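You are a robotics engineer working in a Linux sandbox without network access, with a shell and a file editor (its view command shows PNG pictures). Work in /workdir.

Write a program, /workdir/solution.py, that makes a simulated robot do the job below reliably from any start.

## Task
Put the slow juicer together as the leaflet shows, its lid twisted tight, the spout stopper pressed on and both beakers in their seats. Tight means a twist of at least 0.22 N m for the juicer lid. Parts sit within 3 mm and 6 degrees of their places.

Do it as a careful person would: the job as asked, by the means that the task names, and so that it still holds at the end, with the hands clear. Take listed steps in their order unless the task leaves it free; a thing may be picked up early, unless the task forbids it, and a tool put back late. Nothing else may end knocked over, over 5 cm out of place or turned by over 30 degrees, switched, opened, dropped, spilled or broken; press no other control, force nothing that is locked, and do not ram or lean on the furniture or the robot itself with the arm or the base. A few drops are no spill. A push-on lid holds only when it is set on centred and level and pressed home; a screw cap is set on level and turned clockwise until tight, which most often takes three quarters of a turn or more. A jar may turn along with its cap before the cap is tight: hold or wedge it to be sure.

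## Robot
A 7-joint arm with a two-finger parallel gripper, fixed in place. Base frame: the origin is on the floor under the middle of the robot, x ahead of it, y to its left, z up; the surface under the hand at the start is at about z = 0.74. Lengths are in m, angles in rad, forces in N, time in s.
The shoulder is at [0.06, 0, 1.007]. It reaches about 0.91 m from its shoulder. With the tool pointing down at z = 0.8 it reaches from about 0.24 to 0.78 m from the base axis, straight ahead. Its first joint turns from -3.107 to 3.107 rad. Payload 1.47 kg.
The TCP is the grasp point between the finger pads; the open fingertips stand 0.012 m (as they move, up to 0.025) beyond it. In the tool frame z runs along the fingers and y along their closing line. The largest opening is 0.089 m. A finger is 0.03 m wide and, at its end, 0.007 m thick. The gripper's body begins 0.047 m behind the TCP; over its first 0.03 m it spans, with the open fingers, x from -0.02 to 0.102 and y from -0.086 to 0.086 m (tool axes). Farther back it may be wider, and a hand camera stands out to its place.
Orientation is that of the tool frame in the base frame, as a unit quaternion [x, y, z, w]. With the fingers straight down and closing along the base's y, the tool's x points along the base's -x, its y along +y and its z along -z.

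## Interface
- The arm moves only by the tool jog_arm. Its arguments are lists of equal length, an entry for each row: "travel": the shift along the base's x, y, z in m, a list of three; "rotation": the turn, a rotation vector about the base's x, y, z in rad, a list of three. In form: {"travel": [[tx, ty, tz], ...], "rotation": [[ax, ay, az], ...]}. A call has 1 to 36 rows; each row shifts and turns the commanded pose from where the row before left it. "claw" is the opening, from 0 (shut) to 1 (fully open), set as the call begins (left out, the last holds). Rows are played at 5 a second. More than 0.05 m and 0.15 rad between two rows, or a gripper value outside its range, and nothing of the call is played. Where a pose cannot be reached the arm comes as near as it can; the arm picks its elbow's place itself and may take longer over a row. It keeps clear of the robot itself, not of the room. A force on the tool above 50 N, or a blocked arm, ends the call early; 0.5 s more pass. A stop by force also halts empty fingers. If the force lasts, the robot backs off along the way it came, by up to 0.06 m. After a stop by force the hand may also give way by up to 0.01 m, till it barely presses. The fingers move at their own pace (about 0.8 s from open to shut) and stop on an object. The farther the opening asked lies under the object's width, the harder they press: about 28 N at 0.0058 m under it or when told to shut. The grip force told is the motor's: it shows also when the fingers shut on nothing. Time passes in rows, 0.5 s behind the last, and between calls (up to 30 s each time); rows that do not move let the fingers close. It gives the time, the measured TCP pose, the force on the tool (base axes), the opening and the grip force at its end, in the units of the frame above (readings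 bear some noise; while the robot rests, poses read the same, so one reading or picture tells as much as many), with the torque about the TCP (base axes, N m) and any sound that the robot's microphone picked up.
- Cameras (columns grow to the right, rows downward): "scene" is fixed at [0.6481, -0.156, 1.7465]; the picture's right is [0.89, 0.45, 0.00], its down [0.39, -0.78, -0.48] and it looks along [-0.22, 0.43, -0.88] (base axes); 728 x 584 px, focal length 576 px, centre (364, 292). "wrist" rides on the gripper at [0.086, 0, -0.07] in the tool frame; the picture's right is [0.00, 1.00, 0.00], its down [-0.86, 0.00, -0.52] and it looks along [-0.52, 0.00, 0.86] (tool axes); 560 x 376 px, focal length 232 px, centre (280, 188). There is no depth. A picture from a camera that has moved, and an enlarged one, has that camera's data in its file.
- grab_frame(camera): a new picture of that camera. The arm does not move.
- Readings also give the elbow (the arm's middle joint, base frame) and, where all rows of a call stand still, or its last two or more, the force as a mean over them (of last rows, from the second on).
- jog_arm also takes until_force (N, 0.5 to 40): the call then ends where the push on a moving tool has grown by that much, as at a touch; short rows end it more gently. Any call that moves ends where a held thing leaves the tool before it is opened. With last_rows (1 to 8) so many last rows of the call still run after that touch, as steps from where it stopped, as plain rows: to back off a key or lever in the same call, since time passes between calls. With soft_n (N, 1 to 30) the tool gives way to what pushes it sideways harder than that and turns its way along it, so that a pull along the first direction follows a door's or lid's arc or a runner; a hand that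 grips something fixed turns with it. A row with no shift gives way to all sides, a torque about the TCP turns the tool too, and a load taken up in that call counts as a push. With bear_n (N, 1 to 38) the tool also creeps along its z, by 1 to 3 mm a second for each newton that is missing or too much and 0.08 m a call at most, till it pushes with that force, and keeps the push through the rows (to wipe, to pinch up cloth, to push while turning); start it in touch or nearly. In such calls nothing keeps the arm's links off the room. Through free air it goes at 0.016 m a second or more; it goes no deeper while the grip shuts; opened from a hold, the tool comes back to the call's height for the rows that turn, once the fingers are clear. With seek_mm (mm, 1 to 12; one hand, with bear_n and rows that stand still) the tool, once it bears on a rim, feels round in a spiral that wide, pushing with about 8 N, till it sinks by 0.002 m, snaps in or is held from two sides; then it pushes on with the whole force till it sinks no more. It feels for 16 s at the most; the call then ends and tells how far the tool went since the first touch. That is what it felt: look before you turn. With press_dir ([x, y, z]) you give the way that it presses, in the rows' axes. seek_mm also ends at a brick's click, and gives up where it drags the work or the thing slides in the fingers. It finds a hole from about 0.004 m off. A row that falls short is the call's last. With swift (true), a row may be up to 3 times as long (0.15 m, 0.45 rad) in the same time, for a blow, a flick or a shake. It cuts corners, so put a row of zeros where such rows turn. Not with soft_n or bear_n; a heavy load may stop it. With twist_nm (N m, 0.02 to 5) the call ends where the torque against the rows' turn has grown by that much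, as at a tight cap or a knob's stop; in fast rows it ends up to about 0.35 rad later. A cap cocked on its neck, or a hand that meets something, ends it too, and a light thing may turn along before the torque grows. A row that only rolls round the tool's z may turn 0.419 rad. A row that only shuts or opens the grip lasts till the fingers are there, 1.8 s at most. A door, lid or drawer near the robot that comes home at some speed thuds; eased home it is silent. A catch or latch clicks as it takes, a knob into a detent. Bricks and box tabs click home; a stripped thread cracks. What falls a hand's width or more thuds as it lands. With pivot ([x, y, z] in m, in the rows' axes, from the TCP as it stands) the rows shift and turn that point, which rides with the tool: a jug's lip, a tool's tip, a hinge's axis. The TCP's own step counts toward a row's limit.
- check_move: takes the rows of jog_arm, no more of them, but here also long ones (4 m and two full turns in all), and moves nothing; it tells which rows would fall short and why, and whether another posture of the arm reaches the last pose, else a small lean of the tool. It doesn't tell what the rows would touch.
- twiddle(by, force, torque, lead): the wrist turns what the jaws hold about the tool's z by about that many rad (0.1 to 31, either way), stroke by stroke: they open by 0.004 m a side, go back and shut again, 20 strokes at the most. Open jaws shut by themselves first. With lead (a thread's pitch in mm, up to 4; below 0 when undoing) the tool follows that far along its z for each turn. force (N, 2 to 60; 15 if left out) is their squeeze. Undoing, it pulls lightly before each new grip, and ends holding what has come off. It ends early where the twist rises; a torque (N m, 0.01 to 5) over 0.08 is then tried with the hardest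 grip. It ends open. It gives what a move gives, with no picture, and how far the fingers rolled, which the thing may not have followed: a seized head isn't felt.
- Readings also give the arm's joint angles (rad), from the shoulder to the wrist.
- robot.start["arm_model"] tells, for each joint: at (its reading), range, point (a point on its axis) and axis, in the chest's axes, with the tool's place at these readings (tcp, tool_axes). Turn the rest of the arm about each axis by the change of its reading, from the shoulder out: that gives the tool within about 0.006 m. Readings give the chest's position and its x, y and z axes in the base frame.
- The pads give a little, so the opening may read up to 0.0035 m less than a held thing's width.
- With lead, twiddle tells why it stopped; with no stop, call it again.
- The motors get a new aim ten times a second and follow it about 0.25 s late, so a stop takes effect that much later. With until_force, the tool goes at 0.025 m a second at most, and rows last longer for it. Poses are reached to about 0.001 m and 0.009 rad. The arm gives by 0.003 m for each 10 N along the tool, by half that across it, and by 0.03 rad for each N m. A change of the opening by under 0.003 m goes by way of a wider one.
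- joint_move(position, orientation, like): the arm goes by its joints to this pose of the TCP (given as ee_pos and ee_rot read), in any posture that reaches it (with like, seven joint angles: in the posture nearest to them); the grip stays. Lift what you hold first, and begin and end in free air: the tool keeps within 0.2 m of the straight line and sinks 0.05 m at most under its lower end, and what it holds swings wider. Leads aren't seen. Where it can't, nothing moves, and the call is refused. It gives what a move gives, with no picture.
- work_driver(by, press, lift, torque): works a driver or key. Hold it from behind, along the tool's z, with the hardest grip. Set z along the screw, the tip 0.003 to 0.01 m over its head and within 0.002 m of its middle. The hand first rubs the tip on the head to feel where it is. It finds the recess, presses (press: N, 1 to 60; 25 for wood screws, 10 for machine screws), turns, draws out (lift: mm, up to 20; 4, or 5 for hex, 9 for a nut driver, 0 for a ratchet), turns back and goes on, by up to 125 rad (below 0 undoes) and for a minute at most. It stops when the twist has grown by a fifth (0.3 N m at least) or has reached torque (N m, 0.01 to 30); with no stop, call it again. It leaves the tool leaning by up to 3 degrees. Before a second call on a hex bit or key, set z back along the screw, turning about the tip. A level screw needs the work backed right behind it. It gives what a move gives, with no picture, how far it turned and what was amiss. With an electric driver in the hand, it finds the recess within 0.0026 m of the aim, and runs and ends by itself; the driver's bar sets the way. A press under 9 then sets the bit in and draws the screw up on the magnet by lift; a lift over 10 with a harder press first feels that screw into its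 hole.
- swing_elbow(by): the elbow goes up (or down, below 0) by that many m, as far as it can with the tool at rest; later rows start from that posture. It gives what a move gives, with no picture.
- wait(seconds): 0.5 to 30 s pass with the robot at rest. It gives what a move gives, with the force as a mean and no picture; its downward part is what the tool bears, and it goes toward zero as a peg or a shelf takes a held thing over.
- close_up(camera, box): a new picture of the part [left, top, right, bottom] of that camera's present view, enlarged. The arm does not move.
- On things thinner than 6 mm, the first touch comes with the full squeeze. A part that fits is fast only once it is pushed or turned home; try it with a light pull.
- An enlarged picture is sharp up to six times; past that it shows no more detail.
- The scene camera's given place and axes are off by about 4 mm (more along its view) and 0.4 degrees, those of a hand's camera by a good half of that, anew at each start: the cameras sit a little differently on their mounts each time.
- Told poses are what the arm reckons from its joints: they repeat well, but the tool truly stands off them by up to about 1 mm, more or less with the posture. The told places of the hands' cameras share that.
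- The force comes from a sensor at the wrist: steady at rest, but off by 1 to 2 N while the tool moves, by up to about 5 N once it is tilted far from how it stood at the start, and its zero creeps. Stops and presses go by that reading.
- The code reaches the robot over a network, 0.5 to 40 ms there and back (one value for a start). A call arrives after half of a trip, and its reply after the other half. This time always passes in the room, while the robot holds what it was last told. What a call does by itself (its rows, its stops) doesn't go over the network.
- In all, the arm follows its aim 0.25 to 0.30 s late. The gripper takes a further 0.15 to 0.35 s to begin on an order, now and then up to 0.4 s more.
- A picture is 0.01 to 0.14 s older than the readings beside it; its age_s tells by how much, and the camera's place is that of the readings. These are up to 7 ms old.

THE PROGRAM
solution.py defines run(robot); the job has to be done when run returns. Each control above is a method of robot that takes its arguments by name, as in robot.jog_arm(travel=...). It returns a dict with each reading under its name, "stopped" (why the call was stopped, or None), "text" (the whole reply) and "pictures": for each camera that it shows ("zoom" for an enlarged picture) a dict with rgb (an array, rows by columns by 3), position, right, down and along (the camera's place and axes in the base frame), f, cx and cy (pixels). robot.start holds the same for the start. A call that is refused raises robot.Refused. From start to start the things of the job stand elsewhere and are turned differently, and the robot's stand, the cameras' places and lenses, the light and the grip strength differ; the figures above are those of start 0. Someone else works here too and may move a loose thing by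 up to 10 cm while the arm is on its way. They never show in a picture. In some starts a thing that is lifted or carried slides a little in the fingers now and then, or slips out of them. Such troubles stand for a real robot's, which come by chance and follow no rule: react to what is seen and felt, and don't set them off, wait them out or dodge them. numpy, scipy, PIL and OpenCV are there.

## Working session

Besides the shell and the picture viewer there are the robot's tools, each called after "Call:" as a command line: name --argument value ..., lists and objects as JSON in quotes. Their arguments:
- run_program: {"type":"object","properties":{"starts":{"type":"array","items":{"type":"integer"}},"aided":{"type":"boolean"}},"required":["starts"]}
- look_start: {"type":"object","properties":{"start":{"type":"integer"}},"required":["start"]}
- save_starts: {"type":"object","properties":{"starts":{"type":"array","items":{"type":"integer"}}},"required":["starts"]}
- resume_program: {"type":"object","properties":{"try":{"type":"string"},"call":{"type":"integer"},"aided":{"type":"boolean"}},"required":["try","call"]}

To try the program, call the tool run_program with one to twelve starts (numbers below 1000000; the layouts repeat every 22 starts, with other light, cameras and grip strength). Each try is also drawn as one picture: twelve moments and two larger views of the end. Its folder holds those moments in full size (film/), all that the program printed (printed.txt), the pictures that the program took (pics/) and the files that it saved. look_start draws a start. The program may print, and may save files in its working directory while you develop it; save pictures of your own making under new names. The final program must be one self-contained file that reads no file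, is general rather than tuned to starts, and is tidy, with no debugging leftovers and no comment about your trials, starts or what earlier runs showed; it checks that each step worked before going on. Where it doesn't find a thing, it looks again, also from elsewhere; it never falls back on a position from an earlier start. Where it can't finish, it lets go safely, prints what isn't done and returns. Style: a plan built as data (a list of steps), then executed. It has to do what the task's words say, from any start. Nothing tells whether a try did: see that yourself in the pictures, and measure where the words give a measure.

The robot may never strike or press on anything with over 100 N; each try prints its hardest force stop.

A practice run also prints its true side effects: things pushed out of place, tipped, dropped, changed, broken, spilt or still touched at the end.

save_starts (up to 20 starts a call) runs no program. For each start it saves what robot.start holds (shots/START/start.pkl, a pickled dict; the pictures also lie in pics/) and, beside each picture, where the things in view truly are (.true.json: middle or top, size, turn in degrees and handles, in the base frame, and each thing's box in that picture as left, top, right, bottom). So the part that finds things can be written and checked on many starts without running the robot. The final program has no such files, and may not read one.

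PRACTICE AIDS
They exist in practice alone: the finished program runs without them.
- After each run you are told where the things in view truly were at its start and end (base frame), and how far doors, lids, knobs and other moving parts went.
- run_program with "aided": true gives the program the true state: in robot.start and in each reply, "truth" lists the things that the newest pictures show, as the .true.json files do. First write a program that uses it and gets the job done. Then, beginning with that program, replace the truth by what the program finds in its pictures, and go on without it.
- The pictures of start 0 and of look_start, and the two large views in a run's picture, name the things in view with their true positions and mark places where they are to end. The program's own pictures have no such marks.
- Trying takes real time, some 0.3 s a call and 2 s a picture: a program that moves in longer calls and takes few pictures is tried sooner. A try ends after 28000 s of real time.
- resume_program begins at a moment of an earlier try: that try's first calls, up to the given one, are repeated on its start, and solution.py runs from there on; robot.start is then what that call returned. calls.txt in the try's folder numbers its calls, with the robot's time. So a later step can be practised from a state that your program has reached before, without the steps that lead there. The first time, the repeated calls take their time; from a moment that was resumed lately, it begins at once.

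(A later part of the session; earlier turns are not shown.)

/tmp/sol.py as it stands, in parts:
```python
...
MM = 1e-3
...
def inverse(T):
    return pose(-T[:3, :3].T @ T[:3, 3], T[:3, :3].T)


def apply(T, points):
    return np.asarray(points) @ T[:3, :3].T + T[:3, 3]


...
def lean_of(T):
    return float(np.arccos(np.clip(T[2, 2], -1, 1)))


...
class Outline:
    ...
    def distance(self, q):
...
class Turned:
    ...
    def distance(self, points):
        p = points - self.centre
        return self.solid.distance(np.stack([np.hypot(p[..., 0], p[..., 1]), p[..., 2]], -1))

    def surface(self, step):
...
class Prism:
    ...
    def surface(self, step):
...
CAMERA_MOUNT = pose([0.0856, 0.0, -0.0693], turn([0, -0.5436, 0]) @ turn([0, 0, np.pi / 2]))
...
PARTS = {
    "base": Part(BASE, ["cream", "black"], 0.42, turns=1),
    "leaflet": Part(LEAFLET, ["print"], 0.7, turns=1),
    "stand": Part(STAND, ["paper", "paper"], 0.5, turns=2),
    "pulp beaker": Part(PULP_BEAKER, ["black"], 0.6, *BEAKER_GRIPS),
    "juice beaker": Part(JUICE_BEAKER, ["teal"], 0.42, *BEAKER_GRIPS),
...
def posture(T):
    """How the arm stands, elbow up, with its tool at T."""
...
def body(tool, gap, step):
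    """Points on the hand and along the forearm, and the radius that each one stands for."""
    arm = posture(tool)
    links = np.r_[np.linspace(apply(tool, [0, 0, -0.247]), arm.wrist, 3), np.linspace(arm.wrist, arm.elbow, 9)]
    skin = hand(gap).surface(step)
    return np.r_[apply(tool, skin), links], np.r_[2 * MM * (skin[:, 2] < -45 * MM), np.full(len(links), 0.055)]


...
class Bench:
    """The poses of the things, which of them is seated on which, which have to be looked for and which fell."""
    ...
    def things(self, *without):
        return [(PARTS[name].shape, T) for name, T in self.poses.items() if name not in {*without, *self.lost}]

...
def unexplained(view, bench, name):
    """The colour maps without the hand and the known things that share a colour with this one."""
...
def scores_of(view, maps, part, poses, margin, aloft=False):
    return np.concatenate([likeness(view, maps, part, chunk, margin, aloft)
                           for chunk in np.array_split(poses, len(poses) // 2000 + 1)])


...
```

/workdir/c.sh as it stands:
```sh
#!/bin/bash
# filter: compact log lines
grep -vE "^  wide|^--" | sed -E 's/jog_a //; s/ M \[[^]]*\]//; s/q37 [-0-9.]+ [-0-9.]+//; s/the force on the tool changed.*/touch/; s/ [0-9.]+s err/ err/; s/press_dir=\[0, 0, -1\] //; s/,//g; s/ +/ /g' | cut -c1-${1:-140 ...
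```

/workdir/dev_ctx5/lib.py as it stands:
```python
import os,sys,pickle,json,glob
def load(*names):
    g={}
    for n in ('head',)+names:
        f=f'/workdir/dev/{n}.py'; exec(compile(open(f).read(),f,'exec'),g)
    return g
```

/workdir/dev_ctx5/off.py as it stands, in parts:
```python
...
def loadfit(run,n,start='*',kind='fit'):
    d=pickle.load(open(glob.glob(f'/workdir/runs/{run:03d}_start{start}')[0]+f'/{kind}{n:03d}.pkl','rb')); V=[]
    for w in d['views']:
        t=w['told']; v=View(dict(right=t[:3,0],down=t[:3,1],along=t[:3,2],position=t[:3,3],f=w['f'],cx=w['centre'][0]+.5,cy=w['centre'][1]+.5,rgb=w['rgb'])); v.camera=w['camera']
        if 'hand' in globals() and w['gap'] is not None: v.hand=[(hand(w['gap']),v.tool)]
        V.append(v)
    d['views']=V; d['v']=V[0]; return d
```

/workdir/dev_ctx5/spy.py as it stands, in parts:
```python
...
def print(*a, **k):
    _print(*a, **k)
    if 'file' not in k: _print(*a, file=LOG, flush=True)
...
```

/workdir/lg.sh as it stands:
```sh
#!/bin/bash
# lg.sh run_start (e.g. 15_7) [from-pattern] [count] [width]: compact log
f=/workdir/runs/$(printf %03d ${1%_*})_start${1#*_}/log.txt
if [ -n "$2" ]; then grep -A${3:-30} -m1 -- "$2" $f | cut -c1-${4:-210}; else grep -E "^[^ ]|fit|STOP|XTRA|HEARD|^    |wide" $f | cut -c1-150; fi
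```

```bash
cd /workdir; cat dev/off.py; cat > tmp/f1.py <<'E'
exec(open('/workdir/tmp/pl.py').read().split("if __name__")[0])
np.set_printoptions(precision=3, suppress=True, linewidth=200)
d=pickle.load(open('runs/019_start18/fit088.pkl','rb'))
tool=d['views'][0]['told']@inverse(CAMERA_MOUNT); print(tool, posture(tool))
pts,rad=body(tool,0.036,5*MM)
for n,T in d['poses'].items():
    r=PARTS[n].shape.distance(apply(inverse(T),pts))-rad
    if r.min()<0.06: print(n,T[:3,3],r.min(),r.argmin()-len(r),pts[r.argmin()])
E
python tmp/f1.py; grep -E "^ *(251|252|253|254|255) " runs/019_start18/calls.txt; ls runs/019_start18/film runs/019_start18/pics | head -30
```

```text
import sys; sys.path[:0]=['/workdir','/workdir/dev']
from lib import *
from mont import mont
globals().update(load(*os.environ.get('MODS','geom vision').split()))
np.set_printoptions(precision=2,suppress=True,linewidth=200)
def bright(rgb):
    im=np.asarray(rgb,np.float32); return np.ascontiguousarray(np.clip(255*(im/np.percentile(im,99.5))**0.7,0,255).astype(np.uint8)[...,::-1])
def overlay(v,items,s=1.5,txt=None):
    im=cv2.resize(bright(v.rgb),None,fx=s,fy=s,interpolation=cv2.INTER_CUBIC)
    for k,(shape,T) in enumerate(items):
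        p,n=v.trace(shape,T)
        for u in (v.project(apply(T,p))+0.5)*s-0.5:
            cv2.circle(im,(int(u[0]*16),int(u[1]*16)),14,[(255,0,255),(0,255,255),(0,0,255),(255,255,0)][k%4],-1,cv2.LINE_AA,4)
    if txt: cv2.putText(im,txt,(4,18),0,0.55,(0,255,255),2)
    return im
def ring(r0,r1,z0,z1,**k): return Turned([(r0,z0),(r1,z0),(r1,z1),(r0,z1)],**k)
def hough(views,T,rmax,zmax,cx=0,cy=0,cell=0.25):
    r=np.arange(1,rmax,cell)*MM; z=np.arange(-3,zmax,cell)*MM; t=np.linspace(0,2*np.pi,120,endpoint=False)
    o=np.c_[np.cos(t),np.sin(t),0*t]; H=np.zeros((len(z),len(r)))
    for v in views:
        du,dv=v.slopes(0.5)
        for i,zz in enumerate(z):
            P=r[:,None,None]*o+[cx*MM,cy*MM,zz]; u=v.project(apply(T,P)); a=unit(v.project(apply(T,P+1e-4*np.cross(UP,o)))-u)
            A,B=sample(du,u),sample(dv,u)
            ac=np.linalg.norm(-A*a[...,1:]+B*a[...,:1],axis=2); al=np.linalg.norm(A*a[...,:1]+B*a[...,1:],axis=2)
            H[i]+=np.mean(np.maximum(ac-2*al,0)/(ac+0.8)*v.contains(u),1)
    return r,z,H/len(views)
def ortho(v,T,z,x0,x1,y0,y1,k,grid=10):
    a,b=np.meshgrid(np.arange(x0,x1,1/k),np.arange(y1,y0,-1/k))
    im=bright(sample(v.rgb,v.project(apply(T,np.stack([a,b,0*a+z],-1)*MM))))
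    for g in range(-300,300,grid):
        if x0<=g<x1: im[::4,int((g-x0)*k)]=(0,255,255 if g%50==0 else 0)
        if y0<g<=y1: im[int((y1-g)*k),::4]=(0,255,255 if g%50==0 else 0)
    return im
def loadfit(run,n,start='*',kind='fit'):
    d=pickle.load(open(glob.glob(f'/workdir/runs/{run:03d}_start{start}')[0]+f'/{kind}{n:03d}.pkl','rb')); V=[]
    for w in d['views']:
        t=w['told']; v=View(dict(right=t[:3,0],down=t[:3,1],along=t[:3,2],position=t[:3,3],f=w['f'],cx=w['centre'][0]+.5,cy=w['centre'][1]+.5,rgb=w['rgb'])); v.camera=w['camera']
        if 'hand' in globals() and w['gap'] is not None: v.hand=[(hand(w['gap']),v.tool)]
        V.append(v)
    d['views']=V; d['v']=V[0]; return d
[[ 0.02  -1.    -0.019  0.491]
 [-0.743 -0.027  0.669  0.573]
 [-0.669  0.    -0.743  0.799]
 [ 0.     0.     0.     1.   ]] Posture(elbow=array([0.223, 0.187, 1.172]), wrist=array([0.42 , 0.413, 0.989]), stretch=np.float64(0.5479222561352171), swivel=np.float64(1.1740990835879), bend=np.float64(0.5140348793867516), roll=np.float64(1.446894706160299))
leaflet [0.749 0.557 0.74 ] 0.05519948018148878 -1532 [0.515 0.602 0.791]
base [0.469 0.301 0.737] 0.0489674595089989 -2421 [0.481 0.448 0.776]
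pulp beaker [0.398 0.381 0.75 ] 0.05965331999738995 -2577 [0.482 0.429 0.798]
bowl [0.469 0.302 0.852] 0.039832164415629485 -12 [0.495 0.408 0.983]
gate [0.489 0.64  0.742] 0.03816731053030575 -1558 [0.473 0.578 0.771]
251 501.8 s jog_arm
252 502.8 s wait
253 502.8 s close_up
254 503.7 s jog_arm
255 504.8 s jog_arm
runs/019_start18/film:
00_0s.png
01_44s.png
02_82s.png
03_127s.png
04_187s.png
05_263s.png
06_350s.png
07_489s.png
08_673s.png
09_830s.png
10_977s.png
11_1108s.png

runs/019_start18/pics:
000_scene.json
000_scene.png
000_wrist.json
000_wrist.png
001_scene.json
001_scene.png
005_wrist.json
005_wrist.png
008_wrist.json
008_wrist.png
009_zoom.json
009_zoom.png
013_zoom.json
013_zoom.png
017_wrist.json
```

```bash
cd /workdir; python - <<'E'
import cv2, pickle, numpy as np
im=cv2.imread('runs/019_start18/film/07_489s.png'); print(im.shape)
d=pickle.load(open('runs/019_start18/fit088.pkl','rb'))
for n,T in d['poses'].items(): print(n,T[:3,3].round(3), d['truth'].get(n,{}).get('centre'))
E
```

```text
(400, 640, 3)
leaflet [0.749 0.557 0.74 ] [0.746, 0.558, 0.873]
base [0.469 0.301 0.737] [0.469, 0.302, 0.815]
pulp beaker [0.398 0.381 0.75 ] [0.398, 0.381, 0.793]
juice beaker [0.539 0.223 0.75 ] [0.541, 0.223, 0.793]
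sieve [0.539 0.223 0.812] [0.54, 0.224, 0.83]
bowl [0.469 0.302 0.852] [0.471, 0.3, 0.882]
stopper [0.526 0.239 0.868] [0.527, 0.24, 0.881]
gate [0.489 0.64  0.742] [0.49, 0.624, 0.742]
stand [0.462 0.17  0.74 ] [0.463, 0.169, 0.746]
ring [0.381 0.232 0.74 ] [0.38, 0.232, 0.746]
cage [0.763 0.252 0.74 ] [0.762, 0.253, 0.773]
basket [0.605 0.131 0.74 ] [0.604, 0.132, 0.781]
auger [0.771 0.024 0.74 ] [0.774, 0.023, 0.782]
lid [0.252 0.506 0.74 ] [0.251, 0.506, 0.79]
hopper [0.212 0.367 0.74 ] [0.211, 0.367, 0.76]
pusher [0.728 0.101 0.74 ] [0.728, 0.102, 0.783]
```

View /workdir/runs/019_start18/film/07_489s.png

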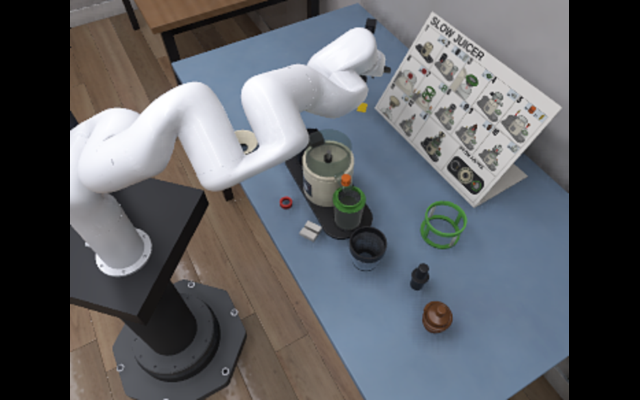

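```bash
cd /workdir; cat tmp/an.py | head -20; cat > tmp/g1.py <<'E'
exec(open('/workdir/tmp/pl.py').read().split("if __name__")[0])
def loadany(path):
    run,start,n=int(path.split('/')[1][:3]),path.split('/')[1].split('start')[1],int(path[-7:-4])
    d=loadfit(run,n,start,'any'); b=Bench(); b.__dict__.update(d['bench']); d['b']=b; return d
if __name__=='__main__':
  for p in sorted(glob.glob('runs/019_start*/any*.pkl')):
    d=loadany(p); name=d['name']; part=PARTS[name]; T=d['T2']; b=d['b']
    if d['share']==0: continue
    col=[scores_of(v,unexplained(v,b,name),part,T[None],3*MM,aloft=True)[0] for v in d['views']]
    skin=apply(T,part.shape.surface(4*MM))
    ov=max([(np.mean(s.distance(apply(inverse(P),skin))<0.7*MM)) for s,P in b.things(name)])
    e=d['truth'].get(name); err=np.linalg.norm(apply(T,part.shape.middle)-e['centre'])*1e3 if e else -1
    print(p[9:-4],name,'merit %.2f col %.2f overlap %.2f err %.0f tilt %.0f/%s'%(d['share']/(0.8*part.seen),np.mean(col),ov,err,np.degrees(lean_of(T)),e and e['tilt']))
E
python tmp/g1.py
```

```text
exec(open('/workdir/tmp/pl.py').read().split("if __name__")[0])
def loadany(run,start,n):
    d=loadfit(run,n,start,'any'); b=Bench(); b.__dict__.update(d['bench']); d['b']=b; return d
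if __name__=='__main__':
    ims=[]
    for a in sys.argv[1:]:
        r,s,n=map(int,a.split('_')); d=loadany(r,s,n)
        for v in d['views']: ims.append(overlay(v,[(PARTS[d['name']].shape,d['T2'])],0.8,f"{a} {d['name']} {d['share']:.2f}"))
        ims+= [ims[-1]*0]*(3-len(d['views']))
    mont(ims,'tmp/o.png',3)
start10/any080 stopper merit 1.98 col 0.75 overlap 0.00 err 1 tilt 0/0
start10/any122 basket merit 1.38 col 0.56 overlap 0.00 err 1 tilt 80/80
start10/any126 basket merit 1.45 col 0.59 overlap 0.00 err 1 tilt 80/80
start10/any129 basket merit 1.43 col 0.59 overlap 0.00 err 1 tilt 80/80
start10/any131 basket merit 1.46 col 0.58 overlap 0.00 err 1 tilt 80/80
start10/any144 auger merit 1.74 col 0.59 overlap 0.04 err 2 tilt 84/81
start10/any171 hopper merit 1.96 col 0.84 overlap 0.00 err 0 tilt 0/0
start14/any098 cage merit 1.89 col 0.71 overlap 0.04 err 0 tilt 0/0
start14/any108 basket merit 1.53 col 0.55 overlap 0.00 err 0 tilt 180/180
start14/any110 basket merit 1.54 col 0.55 overlap 0.00 err 0 tilt 180/180
start14/any112 basket merit 1.51 col 0.55 overlap 0.00 err 0 tilt 180/180
start14/any114 basket merit 1.54 col 0.52 overlap 0.00 err 0 tilt 180/180
start14/any117 basket merit 1.56 col 0.54 overlap 0.00 err 0 tilt 180/180
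start14/any121 basket merit 1.43 col 0.53 overlap 0.00 err 1 tilt 80/80
start14/any134 auger merit 0.74 col 0.29 overlap 0.00 err 836 tilt 104/78
start14/any135 auger merit 0.67 col 0.31 overlap 0.00 err 858 tilt 104/78
start14/any136 auger merit 0.64 col 0.28 overlap 0.00 err 812 tilt 94/78
start14/any137 auger merit 0.54 col 0.23 overlap 0.00 err 812 tilt 84/78
start14/any138 auger merit 0.65 col 0.30 overlap 0.00 err 823 tilt 84/78
start14/any139 auger merit 0.67 col 0.29 overlap 0.00 err 841 tilt 0/78
start14/any140 auger merit 1.25 col 0.09 overlap 0.11 err 949 tilt 25/78
start14/any144 auger merit 1.14 col 0.13 overlap 0.01 err 948 tilt 2/78
start14/any147 auger merit 1.23 col 0.12 overlap 0.01 err 949 tilt 4/78
start14/any150 auger merit 1.10 col 0.14 overlap 0.11 err 965 tilt 9/78
start14/any153 auger merit 1.05 col 0.12 overlap 0.01 err 949 tilt 2/78
start16/any045 pulp beaker merit 0.57 col 0.17 overlap 0.00 err 348 tilt 102/0
start16/any046 pulp beaker merit 0.48 col 0.31 overlap 0.00 err 407 tilt 87/0
start16/any047 pulp beaker merit 1.73 col 0.34 overlap 0.69 err 406 tilt 0/0
start18/any070 stopper merit 1.97 col 0.80 overlap 0.00 err 1 tilt 0/0
start18/any085 gate merit 1.88 col 0.80 overlap 0.00 err 1 tilt 90/90
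start18/any141 hopper merit 1.97 col 0.82 overlap 0.00 err 1 tilt 0/0
start18/any153 pusher merit 1.66 col 0.66 overlap 0.00 err 1 tilt 84/84
start19/any121 sieve merit 1.63 col 0.61 overlap 0.00 err 1 tilt 0/0
start19/any172 cage merit 1.78 col 0.74 overlap 0.00 err 1 tilt 0/0
start19/any182 basket merit 1.35 col 0.47 overlap 0.00 err 1 tilt 80/80
start19/any184 basket merit 1.30 col 0.46 overlap 0.00 err 2 tilt 80/80
start19/any187 basket merit 1.38 col 0.47 overlap 0.00 err 2 tilt 80/80
start19/any189 basket merit 1.35 col 0.48 overlap 0.00 err 2 tilt 80/80
start19/any192 basket merit 1.38 col 0.47 overlap 0.00 err 2 tilt 80/80
start19/any194 basket merit 1.34 col 0.46 overlap 0.00 err 2 tilt 80/80
start19/any197 basket merit 1.39 col 0.46 overlap 0.00 err 2 tilt 80/80
start19/any199 basket merit 1.35 col 0.46 overlap 0.00 err 2 tilt 80/80
start19/any202 basket merit 1.38 col 0.47 overlap 0.00 err 1 tilt 80/80
start19/any204 basket merit 1.35 col 0.47 overlap 0.00 err 2 tilt 80/80
start19/any206 basket merit 1.38 col 0.47 overlap 0.00 err 2 tilt 80/80
start19/any208 basket merit 1.35 col 0.47 overlap 0.00 err 1 tilt 80/80
start19/any211 basket merit 1.31 col 0.47 overlap 0.00 err 2 tilt 80/80
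start19/any213 basket merit 1.34 col 0.47 overlap 0.00 err 2 tilt 80/80
start19/any216 basket merit 1.34 col 0.47 overlap 0.00 err 2 tilt 80/80
start19/any218 basket merit 1.36 col 0.47 overlap 0.00 err 2 tilt 80/80
start19/any220 basket merit 1.33 col 0.47 overlap 0.00 err 2 tilt 80/80
start19/any222 basket merit 1.36 col 0.47 overlap 0.00 err 2 tilt 80/80
start19/any225 basket merit 1.38 col 0.46 overlap 0.00 err 2 tilt 80/80
start19/any227 basket merit 1.37 col 0.48 overlap 0.00 err 2 tilt 80/80
start19/any230 basket merit 1.37 col 0.47 overlap 0.00 err 2 tilt 80/80
start19/any232 basket merit 1.35 col 0.47 overlap 0.00 err 2 tilt 80/80
start19/any235 basket merit 1.35 col 0.47 overlap 0.00 err 2 tilt 80/80
start19/any238 basket merit 1.32 col 0.46 overlap 0.00 err 2 tilt 80/80
start19/any241 basket merit 1.33 col 0.46 overlap 0.00 err 2 tilt 80/80
start19/any243 basket merit 1.38 col 0.47 overlap 0.00 err 2 tilt 80/80
start19/any246 basket merit 1.38 col 0.47 overlap 0.00 err 2 tilt 80/80
start19/any249 basket merit 1.35 col 0.47 overlap 0.00 err 2 tilt 80/80
start19/any252 basket merit 1.36 col 0.47 overlap 0.00 err 1 tilt 80/80
start19/any254 basket merit 1.39 col 0.47 overlap 0.00 err 2 tilt 80/80
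start19/any257 basket merit 1.36 col 0.47 overlap 0.00 err 2 tilt 80/80
start4/any046 juice beaker merit 1.66 col 0.77 overlap 0.00 err 1 tilt 87/87
start4/any092 gate merit 1.71 col 0.78 overlap 0.00 err 1 tilt 90/90
start4/any103 gate merit 1.61 col 0.75 overlap 0.00 err 1 tilt 90/90
start7/any048 juice beaker merit 2.09 col 0.56 overlap 0.00 err 1 tilt 0/0
start7/any073 stopper merit 1.49 col 0.71 overlap 0.00 err 1 tilt 90/90
```

```bash
cd /workdir; ./lg.sh 19_19 "any182" 14 | ./c.sh 170; echo; ./lg.sh 19_14 "any108" 75 | grep -E "fit|any|^set|DROP" | ./c.sh 150; echo; ./lg.sh 19_10 "any122" 100 | grep -E "fit|any|^set|DROP" | ./c.sh 150 | head -24
```

```text
 any182 basket 0.54 at [721. 204. 36.] tilt 80.0 err [-1.3 0. -0.7] true tilt 80
 #402 t=775.9 n=36 claw=0.90 [694.4 177.4 919.0] F [0.5 0.6 -0.5] gap 80.1 0.1 
 #403 t=777.6 n=6 claw=0.90 [695.0 171.6 898.2] F [0.8 0.4 0.0] gap 80.1 0.1 
 fit183 basket 0.33 d [-0.0 -1.0 -0.5] [-1.9 -0.0 0.3] at [692.8 174.0 29.2] err [-1.9 -0.2 -0.7] tilt 80/80.0
 #406 t=786.1 n=32 [615.0 170.4 1160.4] F [0.5 0.5 0.3] gap 80.1 0.0 
 #409 t=793.9 n=26 claw=1.00 [715.7 167.5 919.8] F [0.4 0.0 0.6] gap 88.8 0.1 
 #412 t=799.6 n=20 claw=1.00 [726.2 212.1 925.3] F [0.3 0.4 0.1] gap 88.8 0.1 
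 #415 t=805.3 n=20 claw=1.00 [692.9 241.5 919.7] F [0.2 -0.2 0.3] gap 88.8 0.0 
 any184 basket 0.52 at [721. 204. 36.] tilt 80.0 err [-1.5 -0.1 -0.7] true tilt 80
 #418 t=840.4 n=18 claw=0.90 [694.4 170.8 894.0] F [1.0 0.6 -0.3] gap 80.1 0.0 
 fit185 basket 0.46 d [0.0 1.3 -0.4] [-0.0 -0.0 0.0] at [691.4 175.4 29.1] err [-2.7 0.5 -0.8] tilt 80/80.0
 #421 t=843.7 n=6 [680.7 146.3 810.4] F [0.8 0.4 0.0] gap 80.1 0.0 
 fit186 basket 0.39 d [-0.3 -0.2 -2.1] [-0.5 -0.0 0.1] at [690.0 173.7 29.1] err [-4.3 -0.9 -0.8] tilt 80/80.0
 #424 t=849.3 n=18 [614.7 171.3 1160.3] F [0.6 0.5 0.1] gap 80.1 0.1 

 any108 basket 0.61 at [793. 309. 41.] tilt 180.0 err [0.4 0.1 0. ] true tilt 180
 fit109 basket 0.38 d [-0.2 0.3 0.1] [-0.0 0.0 -0.1] at [793.5 308.7 81.9] err [0.5 -0.3 -0.1] tilt 180/180.0
 any110 basket 0.62 at [793. 309. 41.] tilt 180.0 err [ 0.2 -0.1 0. ] true tilt 180
 fit111 basket 0.38 d [0.2 -0.1 0.3] [0.0 0.0 0.4] at [793.1 308.9 81.7] err [0.1 -0.1 -0.3] tilt 180/180.0
 any112 basket 0.60 at [793. 309. 41.] tilt 180.0 err [0.4 0. 0. ] true tilt 180
 fit113 basket 0.38 d [-0.3 -0.1 0.3] [-0.0 -0.0 -0.3] at [793.2 308.8 81.7] err [0.2 -0.2 -0.3] tilt 180/180.0
 any114 basket 0.62 at [793. 309. 41.] tilt 180.0 err [ 0.2 -0.1 0. ] true tilt 180
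 fit115 basket 0.47 d [2.4 0.8 0.5] [0.0 -0.0 6.2] at [792.0 306.8 81.5] err [-1.0 -2.2 -0.5] tilt 180/180.0
 fit116 basket 0.40 d [-2.0 -0.5 -0.3] [-0.0 0.0 -2.9] at [793.1 308.5 81.8] err [0.1 -0.5 -0.2] tilt 180/180.0
 any117 basket 0.62 at [793. 309. 41.] tilt 180.0 err [ 0.2 -0. 0. ] true tilt 180
 fit118 basket 0.73 d [0.5 0.4 0.0] [0.0 0.0 0.0] at [793.2 309.7 82.0] err [0.2 0.7 -0.0] tilt 180/180.0
 fit119 basket 0.52 d [-0.2 -0.0 0.1] [0.0 0.0 0.8] at [793.3 309.5 81.9] err [0.3 0.5 -0.1] tilt 180/180.0
 fit120 basket 0.61 d [-1.8 0.1 3.0] [-0.3 0.6 0.3] at [640.5 321.5 150.8] err [-0.1 -1.3 -2.5] tilt 80/80.6
 any121 basket 0.57 at [665. 293. 36.] tilt 80.0 err [-0.1 0. -0.7] true tilt 80
 fit122 basket 0.51 d [0.8 0.4 0.5] [0.3 -0.0 -0.1] at [637.3 321.7 28.6] err [0.4 -0.3 -1.3] tilt 80/80.0
 fit123 basket 0.61 d [0.7 0.3 -0.9] [0.0 -0.0 -0.0] at [636.9 322.4 27.7] err [0.1 0.5 -2.2] tilt 80/80.0
 fit124 basket 0.58 d [-0.1 -0.1 0.8] [-0.1 -0.1 -0.0] at [717.5 239.3 124.2] err [-0.2 0.3 -1.8] tilt 0/0.4
set in basket: the basket could not be picked up for its seat
 fit125 basket 0.72 d [-1.6 -1.6 -0.8] [0.0 0.0 0.0] at [719.2 238.4 -0.8] err [1.2 -0.6 -0.8] tilt 0/0.0
 fit126 basket 0.77 d [-0.1 0.2 -0.8] [0.0 0.0 0.0] at [718.9 238.3 -1.6] err [0.9 -0.7 -1.6] tilt 0/0.0

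 any122 basket 0.55 at [784. 171. 36.] tilt 80.0 err [-1.3 -0.1 -0.7] true tilt 80
 fit123 basket 0.51 d [-0.2 0.5 -0.5] [-0.0 0.0 0.0] at [743.7 162.4 29.3] err [-1.9 0.2 -0.5] tilt 80/80.0
 fit124 basket 0.43 d [0.0 -0.5 -0.5] [-0.3 0.0 0.0] at [743.3 161.8 29.2] err [-2.3 -0.2 -0.7] tilt 80/80.0
 fit125 basket 0.46 d [1.2 -0.0 0.7] [-0.1 -0.6 -0.3] at [704.9 159.8 153.6] err [-1.3 -0.8 -1.5] tilt 80/80.3
 any126 basket 0.58 at [702. 199. 36.] tilt 80.0 err [-0.6 0.3 -0.7] true tilt 80
 fit127 basket 0.48 d [0.5 -0.5 0.5] [-0.5 0.0 0.1] at [702.7 159.5 28.8] err [-0.5 0.9 -1.1] tilt 80/80.0
 fit128 basket 0.39 d [0.1 0.3 0.1] [0.1 -0.0 -0.0] at [702.4 159.6 28.7] err [-0.7 1.0 -1.2] tilt 80/80.0
 any129 basket 0.57 at [702. 199. 36.] tilt 80.0 err [-0.8 0.4 -0.7] true tilt 80
 fit130 basket 0.40 d [-0.3 0.0 -1.1] [-0.0 -0.0 0.0] at [702.0 157.8 29.3] err [-0.9 -0.8 -0.6] tilt 80/80.0
 any131 basket 0.58 at [702. 199. 36.] tilt 80.0 err [-0.6 0.3 -0.7] true tilt 80
 fit132 basket 0.55 d [0.5 0.1 0.5] [0.5 0.0 -0.1] at [702.1 159.5 28.8] err [-0.4 0.9 -1.0] tilt 80/80.0
 fit133 basket 0.46 d [0.8 -0.4 0.3] [-0.3 -0.0 0.1] at [702.5 160.0 28.1] err [-0.2 1.3 -1.7] tilt 80/80.0
 fit134 basket 0.70 d [0.8 0.1 2.9] [0.0 0.5 0.1] at [738.8 174.1 121.1] err [-1.2 1.8 -2.9] tilt 0/0.4
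 fit135 basket 0.68 d [-1.9 -1.9 -0.9] [0.0 0.0 0.0] at [740.1 171.3 -0.9] err [0.1 0.3 -0.9] tilt 0/0.0
 fit136 basket 0.76 d [-0.1 0.1 -0.8] [0.0 0.0 0.0] at [740.0 171.2 -1.7] err [-0.0 0.2 -1.7] tilt 0/0.0
 fit137 basket 0.61 d [-0.1 -0.1 0.5] [0.0 0.1 -0.0] at [539.4 483.0 207.4] err [-0.6 1.0 -2.6] tilt 0/0.1
 fit138 base 0.73 d [0.3 -0.2 -0.1] [-0.0 -0.0 -0.2] at [540.3 483.3 -2.9] err [-0.6 0.3 -2.9] tilt 0/0.1 yaw 150.0/149.8
 fit139 basket 0.77 d [-0.1 -0.0 0.0] [-0.0 0.1 -0.0] at [539.8 483.0 188.1] err [-0.3 1.0 -1.9] tilt 0/0.0
 fit140 bowl 0.49 d [0.2 0.5 -0.2] [-0.0 -0.0 0.1] at [539.3 482.9 111.4] err [-1.5 -0.0 -3.1] tilt 0/0.0 yaw 149.0/148.9
 fit141 basket 0.76 d [-0.2 0.0 0.5] [-0.2 0.0 -0.0] at [539.1 482.8 117.2] err [-1.0 -0.1 -2.8] tilt 0/0.2
 fit142 auger 0.63 d [1.8 0.2 -0.0] [0.0 0.0 0.0] at [525.2 256.1 -0.0] err [0.2 1.1 0.1] tilt 0/0.0
 fit143 auger 0.64 d [-0.1 -0.3 0.0] [0.0 0.0 0.0] at [525.1 255.8 -0.0] err [0.1 0.8 0.1] tilt 0/0.0
DROPPED auger table
set in auger: dropped on purpose
```

```bash
cd /workdir; ./lg.sh 19_14 "== 12" 62 | ./c.sh 150
```

```text
== 12 set in auger call 439 993.3 1281
 #440 t=998.8 n=19 claw=0.35 [489.5 128.8 889.1] F [0.1 0.2 0.3] gap 31.2 0.1 
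 fit132 auger 0.55 d [1.1 -0.4 -0.0] [0.0 0.0 0.0] at [490.5 127.5 -0.0] err [2.5 0.5 0.1] tilt 0/0.0
 #443 t=1001.4 n=4 [491.2 128.5 863.1] F [0.3 -0.2 0.7] gap 31.2 0.1 
 fit133 auger 0.52 d [0.2 -0.0 -0.1] [0.0 0.0 0.0] at [490.7 127.5 -0.1] err [2.7 0.5 0.0] tilt 0/0.0
 #446 t=1003.4 n=1 [490.8 127.6 854.4] F [0.1 0.4 0.4] gap 31.2 0.0 
 #447 t=1005.0 n=5 until_force=5 [491.1 127.8 834.5] F [0.3 0.1 0.6] gap 31.2 0.0 
 #448 t=1006.1 n=1 claw=0.00 [491.0 128.0 834.5] F [0.3 0.3 0.4] gap 17.6 27.3 
 #449 t=1007.5 n=4 [490.6 128.4 879.6] F [0.7 0.0 -0.6] gap 17.6 28.1 
 #450 t=1011.0 n=12 [600.6 262.1 1040.0] F [0.5 -0.4 -1.0] gap 17.6 28.0 
 #451 t=1013.9 n=11 [600.4 261.5 947.8] F [-0.3 0.8 -1.4] gap 17.6 27.9 
 #452 t=1015.5 n=1 claw=0.40 [600.5 261.3 947.9] F [-0.4 1.0 -0.7] gap 34.8 0.1 HEARD thud 
DROPPED auger table
set in auger: dropped on purpose
 #453 t=1016.8 n=1 claw=0.35 [600.5 261.3 947.8] F [-0.2 0.9 -0.6] gap 30.8 0.1 HEARD thud 
 #454 t=1020.6 n=16 [493.9 237.4 1161.1] F [0.0 -0.2 0.7] gap 30.8 0.0 
 #457 t=1029.0 n=29 claw=1.00 [798.8 5.1 906.3] F [0.5 -0.1 1.1] gap 88.8 0.1 
 #460 t=1034.7 n=20 claw=1.00 [813.3 38.8 916.3] F [0.2 -0.5 0.9] gap 88.8 0.1 
 #463 t=1040.4 n=20 claw=1.00 [795.5 72.7 907.4] F [0.4 -0.1 1.1] gap 88.8 0.1 
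 any134 auger 0.21 at [861. 21. 58.] tilt 104.3 err [ 249.6 -211.5 769.2] true tilt 78
 #466 t=1061.5 n=36 claw=1.00 [809.2 -13.1 924.1] F [0.5 0.0 0.3] gap 88.8 0.1 
 #467 t=1062.5 n=2 claw=1.00 [813.6 -13.6 922.6] F [0.0 -0.5 0.2] gap 88.8 0.0 
 #470 t=1068.2 n=20 claw=1.00 [829.5 20.8 933.2] F [-0.4 -0.4 0.9] gap 88.8 0.1 
 #473 t=1074.2 n=20 claw=1.00 [811.7 52.8 923.1] F [0.1 -0.4 0.4] gap 88.8 0.1 
 any135 auger 0.19 at [873. 16. 77.] tilt 104.3 err [ 262.3 -215.9 788.1] true tilt 78
 #476 t=1092.0 n=36 claw=1.00 [842.2 51.9 911.9] F [0.2 -0.5 0.9] gap 88.8 0.1 
 #477 t=1093.0 n=2 claw=1.00 [842.0 53.0 879.2] F [0.2 -0.4 1.4] gap 88.8 0.1 
 #480 t=1101.9 n=36 claw=1.00 [834.5 119.9 890.1] F [0.0 -0.3 0.9] gap 88.8 0.0 
 #481 t=1102.6 n=1 claw=1.00 [834.7 119.5 878.8] F [-0.1 -0.6 0.5] gap 88.8 0.2 
 any136 auger 0.18 at [898. 64. 30.] tilt 94.4 err [ 286.7 -167.9 741.4] true tilt 78
 #484 t=1122.8 n=36 claw=1.00 [823.7 26.3 901.3] F [0.4 -0.2 1.0] gap 88.8 0.1 
 #485 t=1123.8 n=2 claw=1.00 [823.2 25.5 879.9] F [0.2 -0.4 0.5] gap 88.8 0.1 
 #488 t=1129.3 n=19 claw=1.00 [866.4 62.2 904.6] F [0.2 -0.8 0.6] gap 88.8 0.1 
 #491 t=1135.0 n=20 claw=1.00 [819.0 91.9 880.3] F [0.4 -0.5 0.6] gap 88.8 0.0 
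 any137 auger 0.16 at [878. 32. 29.] tilt 84.0 err [ 266.7 -200.3 740.1] true tilt 78
 #494 t=1160.9 n=36 claw=1.00 [704.4 -104.1 915.5] F [-0.2 -0.3 0.4] gap 88.8 0.0 
 #495 t=1161.7 n=1 claw=1.00 [702.7 -106.1 915.5] F [0.3 0.3 -0.4] gap 88.8 0.1 
 #498 t=1167.4 n=20 claw=1.00 [723.4 -75.7 920.5] F [0.3 -0.2 0.3] gap 88.8 0.0 
 #501 t=1173.0 n=20 claw=1.00 [709.4 -39.5 915.5] F [0.1 -0.2 0.0] gap 88.8 0.0 
 any138 auger 0.19 at [ 747. -101. 29.] tilt 84.0 err [ 135.6 -333.5 740.1] true tilt 78
 #504 t=1198.0 n=36 claw=1.00 [727.0 -130.6 901.9] F [0.3 0.0 -0.1] gap 88.8 0.0 
 #507 t=1203.7 n=20 claw=1.00 [749.7 -101.6 906.8] F [0.2 -0.8 0.4] gap 88.8 0.1 
 #510 t=1209.3 n=20 claw=1.00 [736.4 -65.3 902.3] F [-0.1 0.3 0.3] gap 88.8 0.1 
 any139 auger 0.19 at [ 754. -114. 42.] tilt 0.0 err [ 143.4 -346. 753.1] true tilt 78
 #513 t=1233.4 n=30 claw=1.00 [374.3 437.0 1071.0] F [0.1 0.2 0.1] gap 88.8 0.1 
 #516 t=1238.7 n=18 claw=1.00 [373.7 498.9 1071.2] F [0.2 0.1 0.2] gap 88.8 0.0 
 #519 t=1244.2 n=19 claw=1.00 [317.9 472.8 1071.0] F [0.1 0.0 0.1] gap 88.8 0.0 
 any140 auger 0.36 at [338. 468. 167.] tilt 25.0 err [-273.2 236.3 878.1] true tilt 78
 #522 t=1261.1 n=17 claw=0.35 [315.4 466.1 999.9] F [-0.4 -0.3 0.7] gap 30.8 0.1 
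 fit141 auger 0.41 d [-10.6 -10.1 -4.9] [0.4 -0.0 -0.8] at [367.8 476.8 128.9] err [-260.9 246.0 878.1] tilt 78/25.0
 #525 t=1273.1 n=20 claw=0.35 [343.8 475.1 1002.3] F [0.2 1.7 -0.8] gap 30.8 0.1 
 fit142 auger 0.52 d [0.3 -0.6 0.1] [-0.5 0.0 1.0] at [367.5 477.4 128.9] err [-261.2 246.3 878.1] tilt 78/25.0
 #528 t=1275.9 n=4 [358.2 466.1 987.2] F [0.0 0.8 -0.9] gap 30.8 0.0 
 fit143 auger 0.57 d [0.8 1.3 0.4] [-0.8 0.0 1.8] at [366.6 476.2 128.9] err [-262.2 244.5 878.1] tilt 78/25.0
 #531 t=1278.1 n=1 [353.6 465.6 979.9] F [0.1 0.9 -1.0] gap 30.8 0.1 
 #532 t=1279.8 n=6 until_force=5 [342.8 472.9 961.9] F [0.5 0.6 -0.6] gap 30.8 0.1 
 #533 t=1281.2 n=1 claw=0.00 [343.1 471.5 961.7] F [0.6 1.1 -0.9] gap 0.0 22.5 
set in auger: the fingers did not close on the auger
 #534 t=1282.6 n=1 claw=0.35 [343.1 471.5 961.7] F [0.3 0.7 -0.7] gap 30.8 0.1 
 #535 t=1284.3 n=6 [358.1 466.7 987.7] F [0.1 1.1 -1.0] gap 30.8 0.1 
 #536 t=1289.7 n=20 [296.5 392.4 1160.3] F [-0.2 0.5 -0.2] gap 30.8 0.2 
```

```bash
cd /workdir; ./lg.sh 19_4 "any092" 62 | ./c.sh 165; echo; ./lg.sh 19_7 "any073" 22 | ./c.sh 165
```

```text
 any092 gate 0.82 at [274. 653. 2.] tilt 90.0 err [0.8 0. 0. ] true tilt 90
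 #265 t=512.2 n=25 claw=0.40 [259.1 642.1 893.3] F [-0.1 0.7 0.2] gap 36.0 0.0 
 fit93 gate 0.99 d [0.0 0.0 -0.6] [0.1 -0.0 -0.0] at [288.2 664.9 2.0] err [1.2 0.4 -0.0] tilt 90/90.0 yaw 130.0/-50.6
 #268 t=515.1 n=6 [242.2 628.1 804.2] F [-0.2 0.6 0.2] gap 36.0 0.0 
 fit94 gate 0.97 d [0.1 -0.2 0.2] [0.0 -0.0 -0.0] at [287.9 664.9 1.9] err [1.0 0.4 -0.1] tilt 90/90.0 yaw 130.0/-50.6
 #271 t=517.0 n=1 [245.4 631.7 796.9] F [-0.3 0.8 0.1] gap 36.0 0.0 
 #272 t=519.1 n=8 until_force=5 [259.4 642.5 770.8] F [-0.4 0.7 0.3] gap 36.0 0.1 
 #273 t=520.2 n=1 claw=0.00 [259.4 642.5 770.6] F [-0.2 0.6 0.4] gap 26.0 22.2 
 #274 t=521.7 n=4 [258.7 642.3 815.8] F [-0.1 0.6 0.1] gap 26.0 21.9 
 #275 t=527.0 n=23 [381.5 462.2 987.8] F [-0.4 0.4 -0.1] gap 26.0 22.0 
 fit95 gate 1.00 d [-1.1 -0.2 4.1] [0.5 -10.2 0.2] at [404.9 436.8 209.4] err [1.9 -2.8 -1.9] tilt 179/10.0 yaw -136.0/-46.0
 fit96 base 0.71 d [1.3 0.1 0.3] [0.0 0.0 0.4] at [463.4 376.6 -2.5] err [1.4 -1.3 -2.5] tilt 0/0.1 yaw -45.0/-45.0
 #278 t=532.7 n=6 until_force=8 [382.4 459.1 921.2] F [-0.4 0.5 0.3] gap 26.0 21.5 
 fit97 gate 1.00 d [1.9 0.0 0.1] [0.1 -0.4 -0.0] at [400.0 440.9 138.2] err [1.0 -1.1 -1.8] tilt 170/0.1 yaw -135.0/-45.3
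 fit98 bowl 0.47 d [-0.5 -0.8 0.4] [0.0 0.0 0.2] at [462.1 377.5 112.3] err [0.5 -0.9 -2.2] tilt 0/0.1 yaw -45.0/-45.0
 #281 t=535.4 n=1 [382.9 458.4 922.4] F [-0.4 0.6 0.1] gap 26.0 22.1 
 #282 t=536.3 n=2 [383.0 458.0 921.9] F [-0.3 0.5 0.2] gap 26.0 21.9 
 #283 t=537.9 n=13 until_force=4 [382.7 458.2 916.1] F [-0.3 0.1 1.6] gap 26.0 22.0 STOP row 5: touch
 lowered 17.12
 fit99 gate 1.00 d [-0.0 0.0 0.1] [0.2 -0.0 -0.0] at [400.3 440.0 132.8] err [0.2 -0.9 -2.2] tilt 170/0.3 yaw -135.0/-44.7
 #286 t=546.1 n=32 bear_n=3 [383.1 457.9 915.8] F [0.1 0.2 3.0] gap 26.0 21.7 
 #287 t=547.4 n=10 until_force=4 [382.5 458.6 914.8] F [0.0 -0.5 3.2] gap 26.0 22.0 STOP row 4: touch
 lowered 15.88
 fit100 gate 1.00 d [-0.0 0.0 0.0] [0.1 -0.0 -0.0] at [400.7 439.7 132.0] err [0.7 -1.4 -2.0] tilt 170/0.0 yaw -135.0/-44.9
 #290 t=555.6 n=32 bear_n=3 [382.5 458.6 915.9] F [0.1 -0.2 3.0] gap 26.0 21.6 
 #291 t=556.9 n=10 until_force=4 [381.8 458.4 915.4] F [0.1 0.4 3.6] gap 26.0 22.2 STOP row 4: touch
 lowered 16.3
 fit101 gate 1.00 d [-0.0 0.0 -0.0] [0.0 -0.0 -0.0] at [399.8 439.7 132.2] err [0.8 -1.2 -1.8] tilt 170/0.0 yaw -135.0/-44.7
 #294 t=565.1 n=32 bear_n=3 [382.2 458.1 916.0] F [0.2 0.1 2.9] gap 26.0 21.7 
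set in gate: the gate does not go into its seat
 #295 t=566.0 n=2 [382.8 457.4 921.2] F [-0.4 0.3 0.1] gap 26.0 21.8 
 #296 t=574.1 n=34 [220.9 600.0 907.6] F [0.3 0.6 0.3] gap 0.0 17.3 HEARD thud 
 fit102 gate 0.59 d [0.0 0.0 4.3] [-0.2 -2.2 0.0] at [196.4 609.8 121.4] err [-13.0 80.4 137.4] tilt 90/2.4 yaw -158.0/157.2
 #299 t=576.0 n=6 [221.4 600.0 907.9] F [-0.1 0.5 -0.3] gap 0.0 17.6 STOP row 1: the held thing left the tool; the commande 
set in gate: stopped in row 1: the held thing left the tool
 #300 t=577.3 n=1 claw=0.40 [220.9 600.1 908.0] F [-0.2 0.6 0.2] gap 36.0 0.0 
 #301 t=583.1 n=25 [174.6 511.8 1160.6] F [-0.1 0.5 0.2] gap 36.0 0.0 
 #304 t=591.8 n=26 claw=1.00 [250.7 494.5 905.2] F [-0.4 0.8 0.6] gap 88.8 0.0 
 #307 t=597.4 n=20 claw=1.00 [216.0 553.0 854.1] F [-0.2 0.6 0.3] gap 88.8 0.0 
 #310 t=603.1 n=21 claw=1.00 [154.6 521.2 905.5] F [-0.2 0.4 0.4] gap 88.8 0.1 
 any103 gate 0.77 at [210. 528. 2.] tilt 90.0 err [ 0.5 -0.7 0. ] true tilt 90
set in gate: there is no way to grasp the gate
set in gate: there is no way to grasp the gate
set in gate: there is no way to grasp the gate
== 17 stand clear of the juicer call 312 604.1 788
 #313 t=627.0 n=30 [425.3 341.0 1160.1] F [-0.2 0.9 0.3] gap 88.8 0.1 
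Not done: set in gate; set in ring; set in cage; set in basket; set in auger; set in lid; tighten lid; set in hopper; set in pusher
real 799

 any073 stopper 0.72 at [564. 262. 10.] tilt 90.0 err [-1.1 0. -0.9] true tilt 90
 #197 t=403.0 n=8 claw=0.39 [549.2 273.6 894.6] F [0.8 0.3 0.1] gap 35.3 0.1 
 fit74 stopper 0.80 d [0.1 0.2 1.4] [0.2 0.0 0.0] at [570.9 257.0 10.3] err [-2.3 0.7 -1.0] tilt 90/90.0
 #200 t=406.0 n=6 [532.7 284.6 798.0] F [0.3 0.2 -0.5] gap 35.3 0.1 
 fit75 stopper 0.92 d [0.4 -0.0 2.1] [-0.2 -0.0 -0.0] at [569.1 258.2 9.9] err [-4.1 1.9 -1.4] tilt 90/90.0
 #203 t=407.9 n=1 [534.4 282.7 791.1] F [-0.1 0.7 -0.1] gap 35.3 0.2 
 #204 t=409.9 n=7 until_force=5 [546.3 275.4 771.3] F [0.6 0.4 0.5] gap 35.3 0.0 
 #205 t=411.2 n=1 claw=0.00 [546.3 275.4 771.2] F [0.5 0.1 0.0] gap 20.5 27.8 
 #206 t=412.6 n=4 [545.9 275.5 816.3] F [0.3 0.3 0.2] gap 20.5 27.7 
 #207 t=420.1 n=31 [515.8 333.4 893.4] F [0.4 0.3 0.1] gap 18.5 28.0 
 fit76 stopper 0.77 d [-1.9 0.0 -8.0] [0.0 9.1 0.0] at [535.0 324.9 133.9] err [-3.2 -0.6 13.8] tilt 174/9.2
press on stopper: the stopper cannot be set down in this grasp
press on stopper: the stopper cannot be set down in this grasp
press on stopper: the stopper cannot be set down in this grasp
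press on stopper: the stopper cannot be set down in this grasp
press on stopper: the stopper cannot be set down in this grasp
== 17 stand clear of the juicer call 209 421.1 540
stand clear of the juicer: the stopper cannot be set down in this grasp
stand clear of the juicer: the stopper cannot be set down in this grasp
 #210 t=427.1 n=31 until_force=4 [515.1 333.8 774.3] F [0.6 0.1 0.4] gap 18.5 27.5 STOP row 26: touch
 #211 t=428.5 n=1 claw=0.39 [515.0 333.9 774.3] F [0.7 0.5 -0.1] gap 34.3 0.0 
 #212 t=429.8 n=4 [489.9 343.6 793.0] F [0.5 0.2 0.1] gap 34.3 0.1 
 #213 t=436.4 n=29 [426.5 342.3 1160.1] F [0.3 0.7 0.1] gap 34.3 0.0 
```

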